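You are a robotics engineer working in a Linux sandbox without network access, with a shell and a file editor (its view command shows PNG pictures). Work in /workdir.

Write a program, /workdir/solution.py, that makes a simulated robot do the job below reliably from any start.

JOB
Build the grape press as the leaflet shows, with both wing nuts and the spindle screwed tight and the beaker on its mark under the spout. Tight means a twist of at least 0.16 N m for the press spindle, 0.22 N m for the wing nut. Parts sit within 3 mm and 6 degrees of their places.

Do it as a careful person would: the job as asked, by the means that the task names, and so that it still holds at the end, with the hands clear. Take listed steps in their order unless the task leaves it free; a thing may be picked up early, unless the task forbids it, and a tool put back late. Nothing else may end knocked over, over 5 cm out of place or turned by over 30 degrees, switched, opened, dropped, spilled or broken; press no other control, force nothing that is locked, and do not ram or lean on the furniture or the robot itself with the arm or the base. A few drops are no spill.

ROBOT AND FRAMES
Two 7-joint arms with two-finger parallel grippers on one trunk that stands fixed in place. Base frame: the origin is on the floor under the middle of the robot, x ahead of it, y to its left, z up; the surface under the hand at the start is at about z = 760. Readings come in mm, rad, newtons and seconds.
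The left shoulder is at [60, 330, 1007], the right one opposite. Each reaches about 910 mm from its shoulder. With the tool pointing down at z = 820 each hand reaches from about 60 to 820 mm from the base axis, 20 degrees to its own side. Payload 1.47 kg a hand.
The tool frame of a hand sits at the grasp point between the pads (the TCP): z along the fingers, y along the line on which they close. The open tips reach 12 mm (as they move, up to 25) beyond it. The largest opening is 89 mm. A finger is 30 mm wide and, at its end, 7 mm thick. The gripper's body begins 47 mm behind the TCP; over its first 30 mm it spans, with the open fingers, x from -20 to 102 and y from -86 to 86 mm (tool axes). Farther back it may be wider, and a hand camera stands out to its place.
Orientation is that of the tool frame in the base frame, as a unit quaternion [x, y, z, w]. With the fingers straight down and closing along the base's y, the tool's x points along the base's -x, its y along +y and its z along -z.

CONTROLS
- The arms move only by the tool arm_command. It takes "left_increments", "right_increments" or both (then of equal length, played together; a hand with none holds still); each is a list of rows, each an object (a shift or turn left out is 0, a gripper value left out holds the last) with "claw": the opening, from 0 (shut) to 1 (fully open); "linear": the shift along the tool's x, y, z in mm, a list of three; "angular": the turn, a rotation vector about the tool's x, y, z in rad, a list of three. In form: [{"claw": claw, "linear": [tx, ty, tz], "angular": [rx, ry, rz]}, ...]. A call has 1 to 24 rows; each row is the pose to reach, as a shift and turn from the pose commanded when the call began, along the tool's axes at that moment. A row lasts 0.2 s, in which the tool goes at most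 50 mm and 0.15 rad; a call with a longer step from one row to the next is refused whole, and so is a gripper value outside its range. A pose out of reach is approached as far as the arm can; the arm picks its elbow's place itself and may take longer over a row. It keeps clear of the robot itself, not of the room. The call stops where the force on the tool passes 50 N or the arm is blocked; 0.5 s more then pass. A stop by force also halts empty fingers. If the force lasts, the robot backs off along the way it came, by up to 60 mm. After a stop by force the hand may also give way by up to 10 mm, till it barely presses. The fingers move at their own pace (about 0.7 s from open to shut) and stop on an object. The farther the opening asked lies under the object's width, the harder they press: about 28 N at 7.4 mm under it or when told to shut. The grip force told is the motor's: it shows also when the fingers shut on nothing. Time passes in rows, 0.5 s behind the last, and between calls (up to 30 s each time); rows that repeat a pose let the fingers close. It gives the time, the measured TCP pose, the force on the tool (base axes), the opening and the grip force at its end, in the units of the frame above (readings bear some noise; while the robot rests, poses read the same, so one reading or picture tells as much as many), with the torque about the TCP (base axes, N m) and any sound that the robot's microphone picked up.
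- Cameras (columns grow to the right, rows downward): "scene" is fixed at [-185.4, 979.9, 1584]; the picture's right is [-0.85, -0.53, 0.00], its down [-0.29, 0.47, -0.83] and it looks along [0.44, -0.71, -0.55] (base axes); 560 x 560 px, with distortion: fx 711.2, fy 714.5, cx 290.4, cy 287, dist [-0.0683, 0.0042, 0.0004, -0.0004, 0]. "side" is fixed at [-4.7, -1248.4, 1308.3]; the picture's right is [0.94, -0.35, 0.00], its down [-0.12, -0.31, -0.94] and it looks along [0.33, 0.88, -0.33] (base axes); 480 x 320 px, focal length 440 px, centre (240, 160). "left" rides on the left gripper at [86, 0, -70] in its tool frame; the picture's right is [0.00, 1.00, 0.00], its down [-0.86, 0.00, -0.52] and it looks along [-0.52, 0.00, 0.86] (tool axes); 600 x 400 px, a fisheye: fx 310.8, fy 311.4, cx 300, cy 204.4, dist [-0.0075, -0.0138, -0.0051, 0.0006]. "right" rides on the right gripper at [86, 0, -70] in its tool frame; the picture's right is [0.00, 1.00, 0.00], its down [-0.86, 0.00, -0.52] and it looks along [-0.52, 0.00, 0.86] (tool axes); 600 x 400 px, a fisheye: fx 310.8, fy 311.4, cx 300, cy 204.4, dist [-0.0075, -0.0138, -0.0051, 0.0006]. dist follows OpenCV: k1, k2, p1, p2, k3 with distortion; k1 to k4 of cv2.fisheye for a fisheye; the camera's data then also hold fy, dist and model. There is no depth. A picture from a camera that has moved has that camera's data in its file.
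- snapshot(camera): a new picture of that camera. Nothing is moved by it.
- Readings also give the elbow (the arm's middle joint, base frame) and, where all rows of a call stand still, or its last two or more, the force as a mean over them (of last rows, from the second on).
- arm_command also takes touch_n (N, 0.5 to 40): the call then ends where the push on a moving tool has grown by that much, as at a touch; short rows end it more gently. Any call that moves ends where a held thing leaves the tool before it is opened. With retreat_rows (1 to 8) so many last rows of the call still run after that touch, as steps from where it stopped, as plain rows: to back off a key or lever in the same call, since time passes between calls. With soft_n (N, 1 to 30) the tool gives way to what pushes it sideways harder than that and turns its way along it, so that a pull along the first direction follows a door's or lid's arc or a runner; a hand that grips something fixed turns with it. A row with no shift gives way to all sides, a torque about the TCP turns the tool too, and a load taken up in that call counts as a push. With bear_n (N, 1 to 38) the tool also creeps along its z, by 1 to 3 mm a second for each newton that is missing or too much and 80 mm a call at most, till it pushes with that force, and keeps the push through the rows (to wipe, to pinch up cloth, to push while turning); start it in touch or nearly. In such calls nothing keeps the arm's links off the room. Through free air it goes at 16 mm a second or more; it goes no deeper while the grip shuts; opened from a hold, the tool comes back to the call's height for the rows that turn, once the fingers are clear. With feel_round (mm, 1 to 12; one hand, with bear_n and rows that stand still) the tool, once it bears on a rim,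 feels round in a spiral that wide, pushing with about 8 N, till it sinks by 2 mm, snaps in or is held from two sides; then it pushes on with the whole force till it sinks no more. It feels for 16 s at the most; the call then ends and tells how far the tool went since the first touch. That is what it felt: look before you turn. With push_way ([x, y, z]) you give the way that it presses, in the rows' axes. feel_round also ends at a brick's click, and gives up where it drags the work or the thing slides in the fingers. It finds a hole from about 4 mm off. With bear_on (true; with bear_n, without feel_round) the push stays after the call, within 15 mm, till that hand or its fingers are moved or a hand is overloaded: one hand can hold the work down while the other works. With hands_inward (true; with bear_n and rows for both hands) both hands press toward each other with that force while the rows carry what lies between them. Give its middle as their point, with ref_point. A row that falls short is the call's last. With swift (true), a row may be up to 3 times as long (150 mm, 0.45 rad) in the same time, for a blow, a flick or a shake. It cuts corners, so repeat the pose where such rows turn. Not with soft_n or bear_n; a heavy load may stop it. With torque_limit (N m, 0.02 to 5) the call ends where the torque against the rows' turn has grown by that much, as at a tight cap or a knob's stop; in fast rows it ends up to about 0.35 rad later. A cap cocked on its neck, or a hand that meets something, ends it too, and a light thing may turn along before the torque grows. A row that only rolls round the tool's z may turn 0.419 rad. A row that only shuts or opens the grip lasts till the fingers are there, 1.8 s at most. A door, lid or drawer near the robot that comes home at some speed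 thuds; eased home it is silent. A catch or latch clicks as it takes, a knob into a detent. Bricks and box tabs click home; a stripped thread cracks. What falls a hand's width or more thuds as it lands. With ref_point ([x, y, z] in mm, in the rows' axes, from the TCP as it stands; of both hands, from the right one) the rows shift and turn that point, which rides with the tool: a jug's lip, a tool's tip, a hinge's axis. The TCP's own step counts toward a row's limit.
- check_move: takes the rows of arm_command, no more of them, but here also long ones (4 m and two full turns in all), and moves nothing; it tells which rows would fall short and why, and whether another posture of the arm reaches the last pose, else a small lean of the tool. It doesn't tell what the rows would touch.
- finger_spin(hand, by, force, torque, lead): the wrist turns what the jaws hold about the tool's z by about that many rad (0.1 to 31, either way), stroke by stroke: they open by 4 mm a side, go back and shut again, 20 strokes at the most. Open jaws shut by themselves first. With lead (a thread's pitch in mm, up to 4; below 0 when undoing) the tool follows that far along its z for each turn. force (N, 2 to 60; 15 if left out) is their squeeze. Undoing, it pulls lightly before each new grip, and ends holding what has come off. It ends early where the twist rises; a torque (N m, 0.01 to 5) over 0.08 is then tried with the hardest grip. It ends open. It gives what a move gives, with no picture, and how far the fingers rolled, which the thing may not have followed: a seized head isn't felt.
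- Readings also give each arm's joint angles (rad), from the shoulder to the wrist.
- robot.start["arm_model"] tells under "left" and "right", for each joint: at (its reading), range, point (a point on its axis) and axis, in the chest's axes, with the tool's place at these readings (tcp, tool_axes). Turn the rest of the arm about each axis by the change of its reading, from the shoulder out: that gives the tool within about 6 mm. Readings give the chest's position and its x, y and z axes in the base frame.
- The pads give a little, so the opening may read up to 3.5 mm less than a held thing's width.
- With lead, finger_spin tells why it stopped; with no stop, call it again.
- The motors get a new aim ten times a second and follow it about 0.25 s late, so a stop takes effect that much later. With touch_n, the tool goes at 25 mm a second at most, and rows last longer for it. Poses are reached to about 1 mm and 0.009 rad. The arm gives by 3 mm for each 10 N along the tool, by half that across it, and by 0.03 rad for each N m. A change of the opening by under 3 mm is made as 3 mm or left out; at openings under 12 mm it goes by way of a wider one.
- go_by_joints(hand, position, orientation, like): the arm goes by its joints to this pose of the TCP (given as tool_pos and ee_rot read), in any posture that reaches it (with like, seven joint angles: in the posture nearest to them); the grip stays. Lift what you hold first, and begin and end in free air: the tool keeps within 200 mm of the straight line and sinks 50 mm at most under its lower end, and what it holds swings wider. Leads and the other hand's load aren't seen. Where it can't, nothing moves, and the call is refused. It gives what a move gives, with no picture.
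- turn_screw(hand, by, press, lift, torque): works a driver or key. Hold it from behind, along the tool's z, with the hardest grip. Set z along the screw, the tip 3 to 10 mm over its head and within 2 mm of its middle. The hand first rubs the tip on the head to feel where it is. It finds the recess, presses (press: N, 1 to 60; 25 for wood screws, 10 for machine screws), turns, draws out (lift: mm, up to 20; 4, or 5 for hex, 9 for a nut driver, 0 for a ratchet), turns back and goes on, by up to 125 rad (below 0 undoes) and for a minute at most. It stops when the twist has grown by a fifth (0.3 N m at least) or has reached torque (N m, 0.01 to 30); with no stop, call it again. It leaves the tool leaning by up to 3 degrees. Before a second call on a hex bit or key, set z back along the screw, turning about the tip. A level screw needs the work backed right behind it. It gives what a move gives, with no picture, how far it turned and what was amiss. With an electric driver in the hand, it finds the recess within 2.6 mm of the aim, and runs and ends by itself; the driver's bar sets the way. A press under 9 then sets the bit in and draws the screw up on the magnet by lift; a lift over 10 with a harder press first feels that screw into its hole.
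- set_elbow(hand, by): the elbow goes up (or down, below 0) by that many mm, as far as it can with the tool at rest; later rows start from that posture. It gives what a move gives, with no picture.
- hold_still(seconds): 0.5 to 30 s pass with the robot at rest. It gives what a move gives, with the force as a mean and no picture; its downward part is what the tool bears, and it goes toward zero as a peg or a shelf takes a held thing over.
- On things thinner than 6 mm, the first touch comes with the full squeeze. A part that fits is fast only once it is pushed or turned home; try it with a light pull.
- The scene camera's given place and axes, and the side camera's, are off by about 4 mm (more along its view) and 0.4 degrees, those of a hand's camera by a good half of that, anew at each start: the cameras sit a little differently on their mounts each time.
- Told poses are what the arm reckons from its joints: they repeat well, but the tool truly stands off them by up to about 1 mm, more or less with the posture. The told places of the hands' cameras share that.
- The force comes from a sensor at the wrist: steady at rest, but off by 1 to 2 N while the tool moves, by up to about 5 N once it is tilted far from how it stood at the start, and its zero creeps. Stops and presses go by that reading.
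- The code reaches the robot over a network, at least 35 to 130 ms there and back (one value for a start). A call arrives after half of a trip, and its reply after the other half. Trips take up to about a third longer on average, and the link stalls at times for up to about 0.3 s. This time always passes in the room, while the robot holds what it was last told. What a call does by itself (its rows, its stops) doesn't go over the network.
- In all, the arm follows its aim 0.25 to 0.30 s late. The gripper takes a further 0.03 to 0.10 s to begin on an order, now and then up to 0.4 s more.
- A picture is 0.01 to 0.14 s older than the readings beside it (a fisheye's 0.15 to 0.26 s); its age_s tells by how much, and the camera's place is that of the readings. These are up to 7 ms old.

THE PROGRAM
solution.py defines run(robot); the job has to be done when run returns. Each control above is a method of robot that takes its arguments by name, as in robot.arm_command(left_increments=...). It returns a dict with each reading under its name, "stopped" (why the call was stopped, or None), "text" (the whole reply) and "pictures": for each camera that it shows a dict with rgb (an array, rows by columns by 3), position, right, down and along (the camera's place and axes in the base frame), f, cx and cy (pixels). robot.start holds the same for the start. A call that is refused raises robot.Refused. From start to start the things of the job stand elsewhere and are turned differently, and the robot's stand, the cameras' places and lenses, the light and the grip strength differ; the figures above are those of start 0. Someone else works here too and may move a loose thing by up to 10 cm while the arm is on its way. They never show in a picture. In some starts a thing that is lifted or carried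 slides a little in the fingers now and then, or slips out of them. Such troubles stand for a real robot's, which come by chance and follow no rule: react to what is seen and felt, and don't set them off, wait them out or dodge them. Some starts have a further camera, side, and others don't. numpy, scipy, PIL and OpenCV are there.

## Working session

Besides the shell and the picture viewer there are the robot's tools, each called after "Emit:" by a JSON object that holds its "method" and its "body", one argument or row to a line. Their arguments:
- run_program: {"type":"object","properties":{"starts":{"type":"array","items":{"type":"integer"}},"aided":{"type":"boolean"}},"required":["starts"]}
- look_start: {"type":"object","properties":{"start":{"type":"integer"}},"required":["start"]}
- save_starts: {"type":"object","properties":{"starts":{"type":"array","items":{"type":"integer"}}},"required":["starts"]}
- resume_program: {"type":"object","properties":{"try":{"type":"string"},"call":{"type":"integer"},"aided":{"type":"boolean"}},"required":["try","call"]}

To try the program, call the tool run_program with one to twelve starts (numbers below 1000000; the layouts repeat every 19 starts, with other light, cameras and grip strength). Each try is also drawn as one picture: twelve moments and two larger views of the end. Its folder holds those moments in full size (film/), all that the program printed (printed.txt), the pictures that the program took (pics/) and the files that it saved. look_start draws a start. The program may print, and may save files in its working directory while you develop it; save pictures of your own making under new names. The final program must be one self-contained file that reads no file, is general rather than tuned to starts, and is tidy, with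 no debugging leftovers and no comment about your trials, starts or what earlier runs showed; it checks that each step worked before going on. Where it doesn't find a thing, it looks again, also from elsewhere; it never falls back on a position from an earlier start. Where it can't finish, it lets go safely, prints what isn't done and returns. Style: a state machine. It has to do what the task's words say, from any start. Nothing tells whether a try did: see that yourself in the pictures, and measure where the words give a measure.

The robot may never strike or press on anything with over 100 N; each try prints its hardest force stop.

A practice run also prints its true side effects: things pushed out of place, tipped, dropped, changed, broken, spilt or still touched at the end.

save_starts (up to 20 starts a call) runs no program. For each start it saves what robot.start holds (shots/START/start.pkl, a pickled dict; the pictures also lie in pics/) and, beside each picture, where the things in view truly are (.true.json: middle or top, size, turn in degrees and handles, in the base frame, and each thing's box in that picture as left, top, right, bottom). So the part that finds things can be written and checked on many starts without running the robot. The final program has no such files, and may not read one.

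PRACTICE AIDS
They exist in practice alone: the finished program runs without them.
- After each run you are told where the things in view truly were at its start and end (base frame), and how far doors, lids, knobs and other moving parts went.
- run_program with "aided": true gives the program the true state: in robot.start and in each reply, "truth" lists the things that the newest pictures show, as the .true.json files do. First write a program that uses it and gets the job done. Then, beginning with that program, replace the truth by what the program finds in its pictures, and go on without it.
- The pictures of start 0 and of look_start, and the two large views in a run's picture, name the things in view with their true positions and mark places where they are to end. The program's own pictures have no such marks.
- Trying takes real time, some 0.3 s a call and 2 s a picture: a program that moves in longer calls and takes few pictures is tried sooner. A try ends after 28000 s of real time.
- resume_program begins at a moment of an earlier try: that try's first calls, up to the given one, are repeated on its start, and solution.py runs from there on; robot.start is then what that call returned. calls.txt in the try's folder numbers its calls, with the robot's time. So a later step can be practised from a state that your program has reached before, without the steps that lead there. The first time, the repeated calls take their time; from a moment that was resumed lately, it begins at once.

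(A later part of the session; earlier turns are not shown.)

```bash
cd /workdir; cat src/f_scene.py
```

```text
# ---------------------------------------------------------------- what stands where

class Thing:
    """A thing whose pose is known. A part that is in its place has a seat: that pose on the press."""

    def __init__(self, kind, T):
        self.kind, self.seat = kind, None
        self.move(T)

    def move(self, T):
        self.T, self.bodies, self.centre = T, self.kind.shape.bodies(T), apply(T, self.kind.middle)


class Scene:
    def __init__(self, shoulders):
        self.things = []
        self.fixtures = [block(-500, 1500, -1500, 1500, TABLE - 100, TABLE)]
        self.fixtures += [drum(75, TABLE, 1080).at(pose((*shoulder[:2], 0))) for shoulder in shoulders]

    def loose(self, kind):
        return [thing for thing in self.things if thing.kind is kind and thing.seat is None]

    def one(self, kind):
        return next(iter(self.loose(kind)), None)

    def note(self, kind, T):
        self.things.append(Thing(kind, T))
        return self.things[-1]

    def is_new(self, kind, T):
        return all(math.dist(apply(T, kind.middle), other.centre) > 12 for other in self.things if other.kind is kind)

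    def forget_loose_things(self):
        self.things = [thing for thing in self.things if thing.seat is not None or thing.kind in (PRESS, LEAFLET)]

    def bodies(self, *but):
        return [body for thing in self.things if thing not in but for body in thing.bodies]

    def fences(self):
        """What lies beyond the trays isn't known, so the hands keep high there."""
        if not self.one(LEAFLET):
            return [block(150, 1500, -1500, 1500, TABLE, 1030)]
        if not self.one(RACK):
            return [block(-300, 900, 150, 1200, TABLE, 900).at(self.one(PRESS).T)]
        return [fence.at(self.one(RACK).T) for fence in (block(-100, 900, 215, 900, TABLE, 930),
                                                         block(185, 900, 85, 900, TABLE, 810))]

    def table_edge(self):
        """A wall along the table's front edge, a little before the trays."""
        return block(-400, -175, -1500, 1500, TABLE, 900).at(self.one(MAT).T)

    def room(self, *but, fenced=True):
        return Room(self.fixtures + self.bodies(*but) + (self.fences() if fenced else []))

    def settled(self, kind, fit, room):
        """A part's fit, set level on the ground if the pictures allow that; None if it floats or sinks in."""
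        if tilt_of(fit.T) < 0.15:
            T = flat(*apply(fit.T, kind.middle)[:2], 0, yaw_of(fit.T))
            T[2, 3] = np.percentile(room.ground(apply(T, kind.corners * 0.8)[:, :2]), 80) - kind.corners[:, 2].min()
            if abs(T[2, 3] - fit.T[2, 3]) < 12:
                level = Fit(kind.shape, T, fit.views, LEVEL, blockers=fit.blockers).run(5, 4, 3, 2)
                if level.match > fit.match - 0.13:
                    return level
        middle = np.array([[*apply(fit.T, kind.middle), 0]])
        if abs(room.clearance(placed(kind.balls, fit.T), 9) - 0.5) > 6 or room.clearance(middle, 2) < 2:
            return None
        corners = apply(fit.T, kind.corners)
        gaps = corners[:, 2] - room.ground(corners[:, :2])
        gap = gaps[gaps > -2.5].min(initial=9)
        if gap < 2.5:
            give = (3, 3, 0.15, 0.1, 0.1, 0.1)
            return Fit(kind.shape, shifted(fit.T, -gap * EZ), fit.views, give, blockers=fit.blockers).run(2, 2)
        return fit

    def search(self, kind, views, centre, half, wanted=1, unusual=False, count=5):
        """Looks for things of a kind in the square round a place. Notes and gives those that it finds."""
        step, blockers, room = (12 if kind.level else 5), self.bodies(), self.room(fenced=False)
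        xy = centre[:2] + grid(span(half, step), span(half, step))
        ground = np.full(len(xy), TABLE) if kind.level else room.ground(xy)
        places, fits, found = np.column_stack([xy, ground + kind.height]), [], []
        for leaflet in self.loose(LEAFLET):
            places = places[leaflet.bodies[0].distance(places - EZ * kind.height) > 1]
        for place in hints(kind, views, places, count, blockers):
            fits += spot(kind, views, place, kind.unusual if unusual else kind.usual, blockers,
                         half=42 if kind.level else 15, rise=18 if unusual else 9, tries=1 if kind.level else 3)
        for fit in sorted(fits, key=lambda fit: -fit.evidence):
            if len(found) < wanted and self.is_new(kind, fit.T) and fit.match > kind.sure and len(fit.views) > 1:
                if fit := fit if kind.level else self.settled(kind, fit, room):
                    found.append(self.note(kind, fit.T))
        return found

    def refit(self, thing, views, give, *reaches, **options):
        return Fit(thing.kind.shape, thing.T, views, give, blockers=self.bodies(thing), **options).run(*reaches)

    def recognise(self, kind, views, poses, give, *but):
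        """The best fit of a part from some likely poses; the things in but don't hide it."""
        blockers = self.bodies(*but)
        return best(Fit(kind.shape, T, views, give, blockers=blockers).run(*reaches)
                    for T in poses for reaches in ((3, 2, 2), (6, 4, 3, 2, 2)))

    def assembly(self, *but):
        """The shape of the press with the parts that are in their places."""
        shape = Shape(PRESS.shape.step).join(PRESS.shape)
        for thing in self.things:
            if thing.seat is not None and thing not in but:
                shape.join(thing.kind.rough, thing.seat)
        return shape

    def move_press(self, T):
        self.one(PRESS).move(T)
        for thing in self.things:
            if thing.seat is not None:
                thing.move(T @ thing.seat)

    def fit_press(self, views, T, give, *but, **options):
        """Fits the press as it stands; the things in but only hide it."""
        hiding = [thing for thing in self.things if thing.kind is not PRESS and (thing.seat is None or thing in but)]
        fit = Fit(self.assembly(*but), T, views, (give, give, 0.4, 1e-3, 1e-3, give / 100),
                  blockers=[body for thing in hiding for body in thing.bodies], **options)
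        return fit.run(*range(2 * give + 2, 1, -1), 1.5)

    def search_press(self, views, *but):
        """The best fit of the press, with what is built on it, where it stood or up to 12 cm from there."""
        press, built = self.one(PRESS), copy.copy(PRESS)
        fits = [self.fit_press(views, press.T, 5, *but)]
        built.shape = built.rough = self.assembly(*but)
        for aside in grid(span(80, 80), span(80, 80), [0]) if fits[0].match < 0.6 else ():
            for fit in spot(built, views, press.centre + aside, PRESS.usual @ press.T[:3, :3], half=42, tries=1):
                fits.append(self.fit_press(views, fit.T, 5, *but))
        return best(fits)

    def find_staves(self, views):
        """Notes a stave at each place in the rails that isn't seen to be empty."""
        rack = self.one(RACK).T
        poses = [rack @ pose((x, y, BOARD)) for x in RAILS for y in span(104, 52)]
        for stave in [self.note(STAVE, T) for T in poses if self.is_new(STAVE, T)]:
            fit = self.refit(stave, views, (1, 4, 0.3, 1e-3, 1e-3, 1e-3), 6, 4, 3, 2)
            stave.move(fit.T)
            if fit.evidence < -25:
                self.things.remove(stave)
```

```bash
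cd /workdir; cat src/d_reach.py src/e_arm.py src/h_steps.py
```

```text
# ---------------------------------------------------------------- reach and room

def downward(position, heading, pitch=0.0):
    """A tool pose with the camera on the side of a heading; pitch tips the fingers away from that side."""
    return flat(*position, heading) @ turn(EX * math.pi) @ turn(-EY * pitch)


class Chain:
    """The joints of one arm."""

    def __init__(self, model, chest):
        self.at = np.array(model['at'], float)
        self.low, self.high = np.array(model['range'], float).T
        self.points, self.axes = apply(chest, model['point']), unit(np.array(model['axis']) @ chest[:3, :3].T)
        self.tool = chest @ frame(model['tcp'], model['tool_axes'][2], model['tool_axes'][0])
        self.shoulder = self.points[0]
        self.twists = np.zeros((7, 4, 4))
        self.twists[:, :3, :3] = np.cross(np.eye(3), self.axes[:, None])
        self.twists[:, :3, 3] = np.cross(self.points, self.axes)
        self.squares = self.twists @ self.twists
        side = np.sign(self.shoulder[1])
        self.parking = self.postures(downward(self.shoulder + (140, 310 * side, 130), 1.15 * side))[0]
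        mirrored = np.vstack([self.joints(self.links(self.parking))[[0, 3, 4]], self.pose(self.parking)[:3, 3]]) * (1, -1, 1)
        self.other_arm = Room(Solid(np.vstack([end + 80 * np.array(directions(45)) for end in ends]))
                              for ends in zip(mirrored, mirrored[1:]))

    def roll(self, q):
        """How far the last joint has rolled the hand the way that tightens a thread."""
        return q[6] * np.sign(self.axes[6] @ self.tool[:3, 2])

    def links(self, q):
        change = (q - self.at)[:, None, None]
        out = np.eye(4) + np.sin(change) * self.twists + (1 - np.cos(change)) * self.squares
        for i in range(1, 7):
            out[i] = out[i - 1] @ out[i]
        return out

    def joints(self, links):
        return np.einsum('nij,nj->ni', links[:, :3, :3], self.points) + links[:, :3, 3]

    def pose(self, q):
        return self.links(q)[6] @ self.tool

    def jacobian(self, links):
        axes = np.einsum('nij,nj->ni', links[:, :3, :3], self.axes)
        return np.hstack([cross(axes, (links[6] @ self.tool)[:3, 3] - self.joints(links)) / 300, axes]).T

    def solve(self, T, q, stiff=1.0, rounds=24):
        """The joint angles nearest to q for a tool pose; stiff holds the upper arm's roll back."""
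        ease = np.array([1, 1, 1 / stiff, 1, 1, 1, 1])
        for _ in range(rounds):
            links = self.links(q)
            now = links[6] @ self.tool
            error = np.concatenate([(T[:3, 3] - now[:3, 3]) / 300, rotvec(T @ inv(now))])
            if np.abs(error).max() < 1e-3:
                return q
            J = self.jacobian(links)
            change = ease * (J.T @ np.linalg.solve((J * ease) @ J.T + 1e-3 * np.eye(6), error))
            q = q + change * min(1, 0.5 / np.abs(change).max())
        return None

    def strain(self, q):
        """0 for an easy posture, over 1 for one too near a joint's end, a stretched arm or a straight wrist."""
        room = np.minimum(q - self.low, self.high - q).min()
        agility = np.linalg.svd(self.jacobian(self.links(q)), compute_uv=False)[-1]
        return max(0, (0.45 - room) / 0.35, (0.24 - agility) / 0.15)

    def postures(self, T):
        """The elbow-up postures that reach a tool pose, the easiest first."""
        wrist = T[:3, 3] - 247 * T[:3, 2] - self.shoulder
        if np.linalg.norm(wrist) > 730:
            return []
        found = []
        for roll, bend in ((0, 1.3), (1.2, 0.9), (-1.2, 0.9), (0, -0.7)):
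            q = np.array([math.atan2(wrist[1], wrist[0]) * self.axes[0, 2], 0, 0, 1.4, roll, bend, 0])
            q = self.solve(T, q, stiff=40)
            if q is not None:
                q[[0, 2, 4, 6]] = wrap(q[[0, 2, 4, 6]])
                if self.strain(q) < 1 and abs(q[2]) < 0.8 and abs(q[4]) < 2.4:
                    found.append(q)
                    if q[5] > 0.6 and abs(q[4]) < 1.2:
                        break
        return sorted(found, key=lambda q: self.strain(q) + 0.3 * abs(q[4]))

    def follow(self, poses, q):
        """The postures along a row of tool poses, or None if the arm can't follow them at ease."""
        path = []
        for T in poses:
            after = self.solve(T, q, rounds=15)
            if after is None or self.strain(after) > 1:
                return None
            path.append(q := after)
        return path

    def balls(self, q):
        """Balls (centre, radius) round the forearm and the wrist."""
        _, _, _, elbow, wrist, _, flange = self.joints(links := self.links(q))
        side = links[5, :3, :3] @ self.axes[5]
        runs = ((elbow, wrist, 72, 6), (wrist - 25 * side, wrist + 25 * side, 58, 2),
                (wrist, flange - 90 * links[6, :3, :3] @ self.tool[:3, 2], 55, 3))
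        return np.vstack([np.column_stack([np.linspace(a, b, n), np.full(n, r)]) for a, b, r, n in runs])

    def clear(self, q, hand, room, berth):
        """Whether the arm keeps a berth from a room, and together with its hand from the other, parked arm."""
        balls = self.balls(q)
        return (room.clearance(balls, berth) >= berth
                and self.other_arm.clearance(np.vstack([balls, placed(hand, self.pose(q))]), berth) >= berth)


@functools.cache
def hand_balls(gap, fine):
    """The gripper and its camera in the tool's frame, in groups of balls; the fingers come first."""
    tip, fingers, knuckles = finger_tip(gap), [], []
    for s in (-1, 1):
        side = [(0, 0), (7, 0), (13.5, -26), (13.5, -44), (0, -44)]
        finger = Solid([(x, s * (gap / 2 + y), tip + z) for x in (-15, 15) for y, z in side])
        fingers.append(skin(finger, 3.5 if fine else 14))
        side = [(0, tip - 42), (17, tip - 42), (44, -47), (52, -90), (-10, -90)]
        knuckles.append(Solid([(x, s * (gap / 2 + y), z) for x in (-19, 19) for y, z in side]))
    body = [Solid([(x * w, y, z) for x in (-1, 1) for y in (-53, 53) for w, z in ((18, -50), (35, -110), (35, -160))]),
            block(-58, -32, -25, 25, -122, -82), block(74, 112, -14, 14, -102, -66),
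            block(37, 88, -14, 14, -130, -90), drum(46, -260, -160, n=8)]
    if not fine:
        return [np.vstack(fingers + [skin(s, 22, 6) for s in knuckles + body])]
    return fingers + [skin(s, 7, 3) for s in knuckles] + [skin(s, 9, 5) for s in body]


def placed(balls, T):
    return np.column_stack([apply(T, balls[:, :3]), balls[:, 3]])


class Room:
    """Solids to keep clear of."""

    def __init__(self, solids):
        self.solids = list(solids)
        self.low = np.array([s.corners.min(0) for s in self.solids])
        self.high = np.array([s.corners.max(0) for s in self.solids])

    def clearance(self, balls, enough):
        """The least distance of some balls from the solids, exact up to enough."""
        points, reach = balls[:, :3], balls[:, 3:] + enough
        near = ((self.low < (points + reach).max(0)) & (self.high > (points - reach).min(0))).all(1)
        for k in np.nonzero(near)[0]:
            close = ((points + reach > self.low[k]) & (points - reach < self.high[k])).all(1)
            if close.any():
                enough = min(enough, (self.solids[k].distance(points[close]) - balls[close, 3]).min())
        return enough

    def ground(self, xy):
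        """The height of the uppermost solid at each of some places."""
        height = np.full(len(xy), TABLE)
        for solid in self.solids:
            up = solid.planes[solid.planes[:, 2] > 0.1]
            top = (-(xy @ up[:, :2].T + up[:, 3]) / up[:, 2]).min(1)
            height = np.where(solid.distance(np.column_stack([xy, top])) < 0.1, np.maximum(height, top), height)
        return height

    def hand_clearance(self, T, gap, least):
        """The hand's distance from the solids, up to 6 mm. It stops measuring once that is under least."""
        clearance = 6.0
        for balls in hand_balls(round(gap), True):
            if clearance >= least:
                clearance = self.clearance(placed(balls, T), clearance)
        return clearance


# ---------------------------------------------------------------- moving

OPEN = 89.0


class Trouble(Exception):
    """A step did not work; the state machine decides what to do about it."""


class Arm:
    def __init__(self, robot, name):
        self.robot, self.name = robot, name
        chest = pose(robot.start['chest position'], np.array(robot.start['chest axes']).T)
        self.chain = Chain(robot.start['arm_model'][name], chest)
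        self.camera = Camera()
        self.take(robot.start, True)

    def take(self, reply, lost_aim=False):
        """Takes in the readings of a reply."""
        def get(key):
            return np.array(reply[f'{self.name}_{key}'], float)
        self.T = pose(get('tool_pos'), Rotation.from_quat(get('ee_rot')).as_matrix())
        self.q, self.force, self.moment = get('joint angles'), get('force'), get('moment')
        self.gap, self.stopped, self.text = float(get('finger_gap')), reply['stopped'], reply['text']
        if lost_aim or apart(self.T, self.aim)[0] > 8:
            self.aim = self.T
        return reply

    @property
    def roll(self):
        return self.chain.roll(self.q)

    def play(self, poses, gap=None, **options):
        """Goes through tool poses, one a row. Tells whether it came to the end without a stop."""
        for first in range(0, len(poses), 24):
            rows, back, way = [], inv(self.aim), [self.aim, *poses[first:first + 24]]
            for T in way[1:]:
                rows.append({'linear': (back @ T)[:3, 3].tolist(), 'angular': rotvec(back @ T).tolist()})
                if gap is not None:
                    rows[-1]['claw'] = min(1.0, max(0.0, gap / OPEN))
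            reply = self.robot.arm_command(**{f'{self.name}_increments': rows}, **options)
            self.aim = way[-1]
            self.take(reply)
            if self.stopped:
                self.aim = self.T if 'torque_limit' in options else self.nearest_on(way)
                return False
        return True

    def nearest_on(self, way):
        """Where the commanded pose lies after a stop: on the way, as far along as the tool got."""
        def off(T):
            far, angle = apart(T, self.T)
            return far + 60 * angle
        rows = sorted(zip(way, way[1:]), key=lambda ends: off(ends[0]) + off(ends[1]) - apart(*ends)[0])
        best = min((between(*ends, share) for ends in rows[:2] for share in np.linspace(0, 1, 31)), key=off)
        return best if off(best) < 5 else self.T

    def glide(self, *targets, gap=None, pace=30.0, rest=0, **options):
        """Goes along straight lines, pace mm a row."""
        poses, start = [], self.aim
        for T in targets:
            far, angle = apart(start, T)
            n = math.ceil(max(far / pace, angle / min(0.12, pace / 150), 1e-6))
            poses += [between(start, T, (i + 1) / n) for i in range(n)]
            start = T
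        return self.play(poses + [start] * rest, gap, **options)

    def shift(self, by, **options):
        return self.glide(shifted(self.aim, by), **options)

    def feel(self, target, force, slow=8.0):
        """Goes to a pose, the last stretch slowly, or up to a touch. Tells whether the way was free."""
        far = max(apart(self.aim, target)[0], 0.1)
        shares = [*np.arange(20, far - slow, 20) / far, *np.arange(max(far - slow, 1), far, 2) / far, 1]
        return self.play([between(self.aim, target, share) for share in shares], touch_n=force)

    def trim(self):
        """Takes up what the tool lacks of its aim."""
        target, (far, angle) = self.aim, apart(self.T, self.aim)
        if far > 0.35 or angle > 0.004:
            self.aim = self.T
            self.glide(target)

    def jaws(self, gap):
        return self.play([self.aim], gap)

    def swing(self, q, T=None, splits=2):
        """Goes by the joints to a posture; in halves, and at last in rows, where the robot sees no way."""
        T = self.chain.pose(q) if T is None else T
        try:
            reply = self.robot.go_by_joints(hand=self.name, position=T[:3, 3].tolist(), like=q.tolist(),
                                            orientation=Rotation.from_matrix(T[:3, :3]).as_quat().tolist())
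        except self.robot.Refused:
            if not splits:
                return self.glide(T)
            return self.swing((self.q + q) / 2, None, splits - 1) and self.swing(q, T, splits - 1)
        self.aim = T
        self.take(reply)
        return not self.stopped

    def rest(self, seconds=0.5):
        self.take(self.robot.hold_still(seconds=seconds))

    def look(self):
        self.rest()
        picture = self.robot.snapshot(camera=self.name)['pictures'][self.name]
        told = frame(picture['position'], picture['along'], picture['right']) @ inv(MOUNT)
        return View(picture, self.camera, pose(self.T[:3, 3], told[:3, :3]), self.gap)


# ---------------------------------------------------------------- the leaflet's steps

class Thread:
    """How a part is screwed down: its pitch, how far it sinks and the twist (N m) that it is given.

    Its head looks alike after a turn by period. It is held across its width, the fingertips at
    the height tips, and the fingers pass round it when they are opened to sweep.
    """

    def __init__(self, pitch, sink, twist, period, width, tips, sweep):
        self.pitch, self.sink, self.twist = pitch, sink, twist
        self.period, self.width, self.tips, self.sweep = period, width, tips, sweep


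class Step:
    """One part and its seat, in the frame of the press; within is how far off it may be seen there."""

    def __init__(self, kind, seat, entry, push, aside=(0, 0, 0), thread=None, within=2.5):
        self.kind, self.seat, self.entry, self.push, self.within = kind, seat, entry, push, within
        self.aside, self.thread = np.array(aside, float), thread

    def place(self, press):
        return Place([press @ self.seat @ symmetry for symmetry in SYMMETRIES[self.kind]],
                     self.entry, press[:3, :3] @ self.aside, final=True)

    def seatings(self, press):
        """The poses in which the part may be seen in its seat."""
        if not self.thread:
            return [press @ self.seat]
        period, sink = self.thread.period, self.thread.sink
        return [press @ shifted(self.seat, -EZ * sunk) @ spin
                for sunk in np.linspace(0, sink, round(sink / 3)) for spin in spins(round(period / 0.35), period)]

    def nearest(self, T):
        """The way of sitting in the seat that is most like a pose on the press."""
        if len(SYMMETRIES[self.kind]) > 4:
            sunk = np.clip(self.seat[2, 3] - T[2, 3], 0, self.thread.sink if self.thread else 0)
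            return flat(*self.seat[:2, 3], self.seat[2, 3] - sunk, yaw_of(T))
        return min((self.seat @ same for same in SYMMETRIES[self.kind]), key=lambda seat: apart(seat, T)[1])

    def fits(self, T):
        """Whether a pose on the press is near enough to the seat."""
        seat = self.nearest(T)
        off = math.dist(apply(seat, self.kind.middle), apply(T, self.kind.middle))
        return off < self.within and apart(seat, T)[1] < (0.16 if self.thread else 0.08)


NUT_THREAD = Thread(pitch=1.25, sink=7.5, twist=0.37, period=math.pi, width=17, tips=4, sweep=52)
SPINDLE_THREAD = Thread(pitch=2, sink=13, twist=0.25, period=math.pi / 3, width=51.5, tips=-6, sweep=63)
STEPS = [
    *(Step(STAVE, slot_frame(k) @ pose((0, 0, PLATE - 16)), 16, 10) for k in (0, 1, -1, 2, -2, 3, -3, 4, -4, 5)),
    Step(HOOP, pose((0, 0, PLATE)), 60, 8),
    Step(RING, pose((0, 0, PLATE + 44)), 16, 8),
    Step(PLUNGER, pose((0, 0, PLATE)), 63, 6),
    Step(YOKE, pose((0, 0, SHOULDER)), 32, 8),
    *(Step(NUT, pose((0, y, ROD_TOP - 6.5)), 6.5, 5, thread=NUT_THREAD) for y in (100, -100)),
    Step(SPINDLE, pose((0, 0, SHOULDER + 49)), 25, 5, thread=SPINDLE_THREAD),
    Step(BEAKER, pose(MARK), 0, 4, aside=(-22, 0, 3), within=1.8),
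]
```

```bash
cd /workdir; cat src/g_plan.py src/i_pilot.py
```

```text
# ---------------------------------------------------------------- grips

FREE = 20.0
SLACK = 10.0
ACROSS_X = turn(EZ * math.pi / 2)


def lean(T):
    """How far a tool is from pointing straight down."""
    return math.pi - tilt_of(T)


class Grip:
    """A way to hold a part: the tool's pose in the part's frame."""

    def __init__(self, T, width, cost, risk):
        self.T, self.width, self.cost, self.risk = T, width, cost, risk


class Pinch:
    """Two opposite faces of a part, across the y of a frame; xs and zs bound where they may be held.

    skew: how far each face lies aside of the other, along x. risk: how readily the part turns out of the pinch.
    """

    TURNS = [turn(EY * k * math.pi / 12) @ turn(EZ * flip) for k in range(24) for flip in (0, math.pi)]

    def __init__(self, T, width, xs, zs, cost=0.0, skew=0.0, step=2.5, risk=0.0):
        self.T, self.width, self.cost, self.step, self.risk = T, width, cost, step, risk
        self.patches = np.array([grid(np.linspace(*xs, 5) + side * skew, [0], np.linspace(*zs, 5)) for side in (-1, 1)])

    @functools.cache
    def grips(self, k):
        """The grips with the tool in the k-th turn about the closing axis, the firmest first."""
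        x, _, z = np.moveaxis(self.patches @ self.TURNS[k][:3, :3], 2, 0)
        out = []
        for aside, depth in grid(span(15, 1.2 * self.step), np.arange(z.min() + 2, z.max() + 8, self.step)):
            inside = np.minimum(15 - np.abs(x - x.mean() - aside), np.minimum(depth - z, 34 - depth + z))
            cover = np.clip(inside / 4, 0, 1).mean(1).min()
            if cover > 0.25:
                tcp = pose((x.mean() + aside, 0, depth - finger_tip(self.width)))
                cost = self.risk + 1.5 * (1 - cover) ** 2 + 0.012 * abs(aside) + 0.003 * (depth - z.min())
                out.append(Grip(self.T @ self.TURNS[k] @ tcp, self.width, cost, self.risk))
        return sorted(out, key=lambda grip: grip.cost)


def spins(count, period=2 * math.pi):
    return [turn(EZ * period * k / count) for k in range(count)]


def flips(height):
    return [np.eye(4), pose((0, 0, height), rot(EX * math.pi))]


PINCHES = {
    STAVE: [Pinch(flip @ across, width, (-half, half), zs, cost + extra) for flip in flips(76)
            for across, width, half, cost in ((ACROSS_X, 9, 12, 0), (np.eye(4), 28, 3, 0.2))
            for zs, extra in (((54, 73), 0), ((34, 54), 0.5))]
    + [Pinch(pose((0, 0, 38), rot(EX * math.pi / 2)), 76, (-2.5, 2.5), (-12, 12), 1, step=1.5)],
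    HOOP: [Pinch(spin, 7, (69, 88), (1, 15)) for spin in spins(2)]
    + [Pinch(spin @ pose((0, 64.5, 0)), 5.3, (-10, 10), (1, 15), 1) for spin in spins(8)],
    RING: [Pinch(spin, 7, (69, 88), (1, 13)) for spin in spins(2)]
    + [Pinch(spin @ pose((0, 59.5, 0)), 15, (-10, 10), (5, 19), 1) for spin in spins(8)],
    PLUNGER: [Pinch(spin, 24, (0, 0), zs, cost) for spin in spins(6, math.pi)
              for zs, cost in (((57, 75), 0), ((35, 55), 0.5))],
    YOKE: [Pinch(ACROSS_X, 30, (x - 10, x + 10), (2, 17), abs(x) / 80) for x in (0, -40, 40)],
    NUT: [Pinch(turn(EZ * roll) @ ACROSS_X, 39.7, (-0.5, 0.5), (15, 21), 0, 13 * roll, 1, 4 * abs(roll))
          for roll in (0, -0.13, 0.13, -0.26, 0.26)]
    + [Pinch(np.eye(4), 17, (-2, 2), (4, 12), 0.1)]
    + [Pinch(pose((0, 0, 11.1), rot(EX * math.pi / 2)), 22.2, xs, (-1.5, 1.5), cost, skew, 1.2)
       for xs, skew, cost in (((-1, 1), 10.5, 0.2), ((7, 12), 0, 0.8), ((-12, -7), 0, 0.8))],
    SPINDLE: [Pinch(spin, width, (0, 0), zs, cost) for spin in spins(12, math.pi)
              for width, zs, cost in ((51.5, (-2, 11), 0), (21.4, (-17, -6), 0.6), (9.5, (-45, -25), 1))]
    + [Pinch(spin @ pose((0, 0, 4.1), rot(EX * math.pi / 2)), 15.8, (-8, 8), (13, 23), 0.7) for spin in spins(12)],
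    BEAKER: [Pinch(spin, 48, (0, 0), (14, 34)) for spin in spins(6, math.pi)],
}
SYMMETRIES = {
    STAVE: [spin @ flip for spin in spins(2) for flip in flips(76)],
    HOOP: [spin @ flip for spin in spins(2) for flip in flips(16)],
    RING: spins(2), YOKE: spins(2), PLUNGER: spins(12), NUT: spins(12), SPINDLE: spins(12), BEAKER: spins(12),
}


# ---------------------------------------------------------------- planning a carry

class Place:
    """Where a part is to be put down: the poses that will do, how deep it sinks in, and its way in from aside."""

    def __init__(self, poses, entry=0.0, aside=np.zeros(3), final=False):
        self.poses, self.entry, self.aside, self.final = poses, entry, aside, final


class Carry:
    """A planned carry. The ways are rows of tool poses from the work out into free air."""

    def __init__(self, cost, arm, thing, grip, place, goal, ways, postures):
        self.cost, self.arm, self.thing, self.grip, self.place, self.goal = cost, arm, thing, grip, place, goal
        self.approach, self.lift, self.lower, self.leave = ways
        self.q_pick, self.q_place = postures


def load_balls(gap, kind=None, hold=None):
    """Balls round the hand and the part in it, in the tool's frame."""
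    hand = hand_balls(round(gap), False)[0]
    return hand if kind is None else np.vstack([hand, placed(kind.balls, hold)])


def way_out(T, direction, room, balls, least=30.0):
    """Tool poses along a direction, up to the first one in free air."""
    way = [T]
    for far in np.arange(15, 240, 15):
        way.append(shifted(T, far * direction))
        if far >= least and room.clearance(placed(balls, way[-1]), FREE) >= FREE:
            return way
    return None


class Planner:
    """Finds an arm and a grip that take a part from where it lies to a place."""

    def __init__(self, arms, scene, thing, margin, failed=(), but=()):
        self.arms, self.thing, self.margin, self.failed = arms, thing, margin, failed
        self.room = scene.room(thing, *but, fenced=margin > 0)
        self.own = Room(thing.kind.shape.solids)
        self.measured, self.reached = {}, {}

    @staticmethod
    def bearing(T):
        return tuple(np.rint(T[:3, :2].ravel() * 40))

    def postures(self, arm, T):
        key = (arm, *np.rint(T[:3, 3] / 40), self.bearing(T))
        if key not in self.reached:
            self.reached[key] = arm.chain.postures(T)
        return self.reached[key]

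    def clearance(self, room, tool, gap):
        """The hand's clearance. A pose too near one that was found cramped needs no measuring."""
        earlier = self.measured.setdefault((room, gap, self.bearing(tool)), [])
        for position, clearance in earlier:
            far = math.dist(position, tool[:3, 3])
            if far < 0.3 or clearance + far < self.margin:
                return clearance
        earlier.append((tuple(tool[:3, 3]), room.hand_clearance(tool, gap, self.margin)))
        return earlier[-1][1]

    def elbow_room(self, grip, goal):
        """The hand's clearance at both ends together, or None if it doesn't fit in, open or shut."""
        least = [6.0, 6.0]
        for gap, (end, T) in itertools.product((grip.width + SLACK, grip.width), enumerate((self.thing.T, goal))):
            least[end] = min(least[end], self.clearance(self.room, T @ grip.T, gap))
            if least[end] < self.margin:
                return None
        return sum(least) if self.clearance(self.own, grip.T, grip.width + SLACK) >= self.margin else None

    def doubt(self, grip):
        """What speaks against a grip that is like those that have failed (each an arm and its tool's pose)."""
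        gaps = [apart(self.thing.T @ grip.T, tool) for _, tool in self.failed]
        return sum(0.6 * max(0, 1 - far / 12 - angle / 0.5) for far, angle in gaps)

    def ways(self, grip, T, aside):
        """For the part at a pose: the ways out of the open hand and of the loaded hand, or None."""
        kind, tool, gap = self.thing.kind, T @ grip.T, grip.width + SLACK
        empty = way_out(tool, -tool[:3, 2], Room(self.room.solids + kind.shape.bodies(T)), load_balls(gap), 45)
        loaded = way_out(shifted(tool, aside), EZ, self.room, load_balls(grip.width, kind, inv(grip.T)))
        if empty and loaded and all(self.clearance(self.room, step, width) >= self.margin - 0.7
                                    for width, way in ((grip.width, loaded), (gap, empty)) for step in way[:7]):
            return empty, loaded
        return None

    def posture(self, arm, first, second):
        """The strain and the posture with which an arm goes in along one way and out along another."""
        for q in self.postures(arm, first[0]):
            q = arm.chain.solve(first[-1], q, stiff=40)
            path = q is not None and arm.chain.follow([first[-1], first[0], second[-1]], q)
            if path and all(arm.chain.clear(q, load_balls(OPEN), self.room, 14) for q in path):
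                return max(map(arm.chain.strain, path)), q
        return None

    def options(self, place):
        """The tool's turns at both ends that are worth trying, the most upright first."""
        out = []
        for pinch in PINCHES[self.thing.kind]:
            for k, turned in enumerate(Pinch.TURNS):
                tool = pinch.T @ turned
                if (low := lean(self.thing.T @ tool)) < 1.2:
                    out += [(pinch.cost + 0.7 * low ** 2 + 0.6 * high ** 2, pinch, k, goal)
                            for goal in place.poses if (high := lean(goal @ tool)) < 1.75]
        return sorted(out, key=lambda option: option[0])

    def carries(self, grip, place, goal, cost):
        """The carries with one grip, one for each arm that can do it."""
        arms = [arm for arm in self.arms if all(self.postures(arm, T @ grip.T) for T in (self.thing.T, goal))]
        near = apart(self.thing.T, goal)[0] < 25
        here = arms and self.ways(grip, self.thing.T, place.aside * near)
        there = here and self.ways(grip, goal, place.aside)
        for arm in arms if there else ():
            start = self.posture(arm, *here)
            end = start and self.posture(arm, *there[::-1])
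            if end:
                bias = 0.1 * self.arms.index(arm) + 0.15 * sum(arm is failed for failed, _ in self.failed)
                yield Carry(cost + 0.4 * max(start[0], end[0]) ** 2 + bias, arm, self.thing,
                            grip, place, goal, (*here, *there[::-1]), (start[1], end[1]))

    def carry(self, place):
        """The best carry to a place, or None."""
        found, bound = [], np.inf
        for base, pinch, k, goal in self.options(place):
            if base > bound or len(found) > 12:
                break
            fitting = []
            for grip in pinch.grips(k):
                if base + grip.cost > bound or len(fitting) > 8:
                    break
                if (room := self.elbow_room(grip, goal)) is not None:
                    fitting.append((base + grip.cost + 0.05 * (12 - room) + self.doubt(grip), grip))
            for cost, grip in sorted(fitting, key=lambda pair: pair[0])[:3]:
                if cost < bound and (carries := list(self.carries(grip, place, goal, cost))):
                    found += carries
                    bound = min(carry.cost for carry in found) - 0.08
                    break
        return min(found, key=lambda carry: carry.cost, default=None)

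    def shove(self, table_edge):
        """An arm, its posture and a stroke of its shut fingers that pushes the part out into the open; or None."""
        thing = self.thing
        corners = apply(thing.T, thing.kind.corners)
        low, top = corners[:, 2].min(), corners[:, 2].max()
        walls = Room([table_edge, *(solid for solid in self.room.solids if solid.corners[:, 2].max() > low + 4)])

        def openness(*shifts):
            return np.mean([walls.clearance(placed(thing.kind.balls, shifted(thing.T, by)), 20) for by in shifts])
        ways = [(openness(8 * way, 18 * way, 30 * way) - openness(np.zeros(3)), way) for way in circle(1, 0, 12)]
        for gain, way in sorted(ways, key=lambda pair: -pair[0]):
            behind = thing.centre + way * (((corners - thing.centre) @ way).min() - 15)
            for z, side, arm in itertools.product(np.arange(low + 2, top - 3, 2), (1, -1), self.arms) if gain > 4 else ():
                start = downward((*behind[:2], z + finger_tip(0)), math.atan2(side * way[0], -side * way[1]))
                stroke = [shifted(start, far * way + up * EZ) for far, up in ((0, 90), (0, 0), (18, 0), (36, 0), (28, 90))]
                if all(self.room.hand_clearance(T, 0, 1) >= 1 for T in stroke):
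                    if posture := self.posture(arm, stroke[1::-1], stroke[3:]):
                        return arm, posture[1], stroke
        return None


# ---------------------------------------------------------------- changing the grip

ON_SIDE = turn(EX * math.pi / 2)
RESTS = {
    STAVE: [(turn(EY * math.pi / 2), SYMMETRIES[STAVE])],
    NUT: [(np.eye(4), spins(12)), (ON_SIDE, spins(2))],
    SPINDLE: [(turn(EX * 1.22), spins(6))],
    BEAKER: [(np.eye(4), spins(12)), (ON_SIDE, spins(12))],
    **{kind: [(np.eye(4), SYMMETRIES[kind])] for kind in (HOOP, RING, YOKE, PLUNGER)},
}


def holders(kind, rack):
    """The places on the rack that hold a part ready for a firm grip."""
    if kind is STAVE:
        return [Place([rack @ pose((x, y, BOARD)) @ same for same in SYMMETRIES[kind]], 15)
                for y in span(104, 52) for x in RAILS[::-1]]
    if kind is NUT:
        return [Place([rack @ flat(x, y, 792.3, yaw) @ ON_SIDE @ same for same in spins(2)])
                for y in (-70, 20) for x in RAILS[::-1] for yaw in (0, math.pi)]
    return [Place([rack @ pose(BLOCK + 18 * EZ) @ same for same in spins(12)], 38)] if kind is SPINDLE else []


def perches(scene, thing):
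    """Free places to put a part down for a new grip."""
    kind, places, spots = thing.kind, holders(thing.kind, scene.one(RACK).T), []
    standing = Room([body for body in scene.bodies(thing) if body.corners[:, 2].max() > BOARD + 1])
    for tray in (MAT, RACK):
        points = apply(scene.one(tray).T, grid(span(100, 20), span(80, 20), [BOARD]))
        spots.append(max(points, key=lambda point: standing.clearance(np.array([[*point, 0]]), 120)))
    for (rest, symmetries), spot_ in itertools.product(RESTS[kind], spots):
        on_ground = shifted(rest, -np.array([*apply(rest, kind.middle)[:2], apply(rest, kind.corners)[:, 2].min()]))
        for spin in spins(6) if tilt_of(rest) > 0.1 or len(symmetries) < 4 else spins(1):
            places.append(Place([pose(spot_) @ spin @ on_ground @ same for same in symmetries]))
    others = scene.room(thing, scene.one(RACK), scene.one(MAT), fenced=False)
    return [place for place in places if others.clearance(placed(kind.balls, place.poses[0]), 6) >= 6
            and min(far + 50 * angle for far, angle in (apart(T, thing.T) for T in place.poses)) > 20]


def detour(arms, scene, thing, place, margin, failed):
    """A carry to a perch from which a part can be taken to its place; else to any perch, or None."""
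    planner, fallback = Planner(arms, scene, thing, margin, failed), None
    for perch in perches(scene, thing)[:16]:
        if carry := planner.carry(perch):
            if Planner(arms, scene, Thing(thing.kind, carry.goal), margin, but=[thing]).carry(place):
                return carry
            fallback = fallback or carry
    return fallback


def best_carry(arms, scene, things, place, margin, failed):
    """A carry for the first part that has one: straight to its place if the grip is firm, else by way of a perch."""
    for thing in things:
        carry = Planner(arms, scene, thing, margin, failed).carry(place)
        if not carry or carry.grip.cost > 0.3:
            other = detour(arms, scene, thing, place, margin, failed)
            carry = other if other and (not carry or other.grip.cost < carry.grip.cost - 0.15) else carry
        if carry:
            return carry
    return None


# ---------------------------------------------------------------- through free air

CRUISE = TABLE + 110
BERTH = 12.0


def eye_pose(point, distance, heading, slant):
    """The tool pose whose camera faces a point from the side of a heading, slant off the vertical."""
    T = downward((0, 0, 0), heading, slant - math.asin(-MOUNT[0, 2]))
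    eye = T @ MOUNT
    return shifted(T, point - distance * eye[:3, 2] - eye[:3, 3])


class Pilot:
    """Takes one arm at a time through free air, while the other is parked."""

    def __init__(self, arms, scene):
        self.arms, self.scene, self.active = arms, scene, list(arms)
        self.phase = 0.0

    @staticmethod
    def ascent(arm, T, q, balls):
        """Tool poses and postures over a pose, from cruising height up."""
        stops, least = [], max(0, CRUISE - placed(balls, T)[:, 2].min())
        for rise in least + np.arange(0, 260, 50):
            high = shifted(T, rise * EZ)
            q = arm.chain.solve(high, q, stiff=40)
            if q is None or (rise > least and arm.chain.strain(q) > 1.1):
                break
            stops.append((high, q))
        return stops

    @staticmethod
    def clear(arm, start, end, balls, room):
        """Whether an arm can swing from one posture to another."""
        for q in np.linspace(start, end, 3 + int(np.abs(end - start) @ (16, 16, 12, 14, 8, 8, 4)))[1:-1]:
            hand = placed(balls, arm.chain.pose(q))
            if hand[:, 2].min() < CRUISE - 25 or room.clearance(hand, BERTH) < BERTH:
                return False
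            if not arm.chain.clear(q, balls, room, BERTH):
                return False
        return True

    def route(self, arm, T, q, balls, room):
        """The tool poses and postures between which an arm swings on its way to a pose."""
        ups, downs = self.ascent(arm, arm.aim, arm.q, balls), self.ascent(arm, T, q, balls)
        for i, j in sorted(itertools.product(range(len(ups)), range(len(downs))), key=sum):
            if self.clear(arm, ups[i][1], downs[j][1], balls, room):
                return [ups[i], downs[j]]
        for (_, start), (_, end) in zip(ups[-1:], downs[-1:]):
            for shoulder, elbow in ((-0.4, 1.9), (-0.1, 1.2), (-0.7, 1.6)):
                via = (start + end) / 2
                via[[1, 3]] = shoulder, elbow
                if self.clear(arm, start, via, balls, room) and self.clear(arm, via, end, balls, room):
                    return [ups[-1], (arm.chain.pose(via), via), downs[-1]]
        raise Trouble('there is no free way for the arm')

    def travel(self, arm, T, q, gap=None, held=None, hold=None):
        """Goes to a tool pose in free air; gap is the opening wanted there."""
        self.park(next(other for other in self.arms if other is not arm))
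        self.active = [arm]
        self.fly(arm, T, q, gap, held, hold)

    def fly(self, arm, T, q, gap=None, held=None, hold=None):
        balls = load_balls(arm.gap, held and held.kind, hold)
        (first, start), *stops = self.route(arm, T, q, balls, self.scene.room(held))
        moving = apart(first, arm.aim)[0] < 1 or arm.glide(first)
        for stop, end in stops:
            pieces = 1 + int(np.abs(end - start)[:6].max() / 1.3)
            for k in range(1, pieces + 1):
                moving = moving and arm.swing(start + (end - start) * k / pieces, stop if k == pieces else None)
            start = end
        if apart(T, stops[-1][0])[0] > 1 or (gap and abs(gap - arm.gap) > 2):
            moving = moving and arm.glide(T, gap=gap)
        if not moving or apart(arm.T, T)[0] > 8:
            raise Trouble(f'the {arm.name} arm was stopped on its way')

    def park(self, arm):
        if arm in self.active:
            self.fly(arm, arm.chain.pose(arm.chain.parking), arm.chain.parking)
            self.active.remove(arm)

    def outlooks(self, arm, point, distance, slants):
        """For each slant, a pose and posture from which an arm's camera sees a point; as unlike as may be."""
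        room, balls = self.scene.room(), load_balls(OPEN)
        blockers = [body for body in self.scene.bodies() if body.distance(point) > 15]
        chosen, bearings = [], []
        for slant in slants:
            options = []
            for heading in self.phase + np.arange(12) * math.pi / 6:
                T = eye_pose(point, distance, heading, slant)
                eye, hand = (T @ MOUNT)[:3, 3], placed(balls, T)
                if room.clearance(hand, FREE) < FREE or any(body.hides(point[None], eye)[0] for body in blockers):
                    continue
                for q in arm.chain.postures(T)[:1]:
                    if arm.chain.clear(q, balls, room, FREE):
                        novelty = min([abs(wrap(heading - other)) for other in bearings], default=2)
                        effort = arm.chain.strain(q) ** 2 + 0.1 * abs(q[4]) + 0.02 * abs(q[6] - arm.q[6])
                        options.append((effort - min(novelty, 2), heading, T, q))
            if options:
                _, heading, T, q = min(options, key=lambda option: option[0])
                bearings.append(heading), chosen.append((T, q))
        return sorted(chosen, key=lambda outlook: outlook[1][6], reverse=bool(arm.q[6] > 0))

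    def look_at(self, point, distance, slants, arm=None):
        """Pictures of a point from several sides, never twice from the same places."""
        self.phase += 0.2
        best = []
        for each in [arm] if arm else sorted(self.arms, key=lambda each: each not in self.active):
            for far in (distance, distance + 60, distance + 130):
                if len(best) < len(slants) and len(outlooks := self.outlooks(each, point, far, slants)) > len(best):
                    arm, best = each, outlooks
        views = []
        for T, q in best:
            with contextlib.suppress(Trouble):
                self.travel(arm, T, q, OPEN)
                views.append(arm.look())
        return views
```

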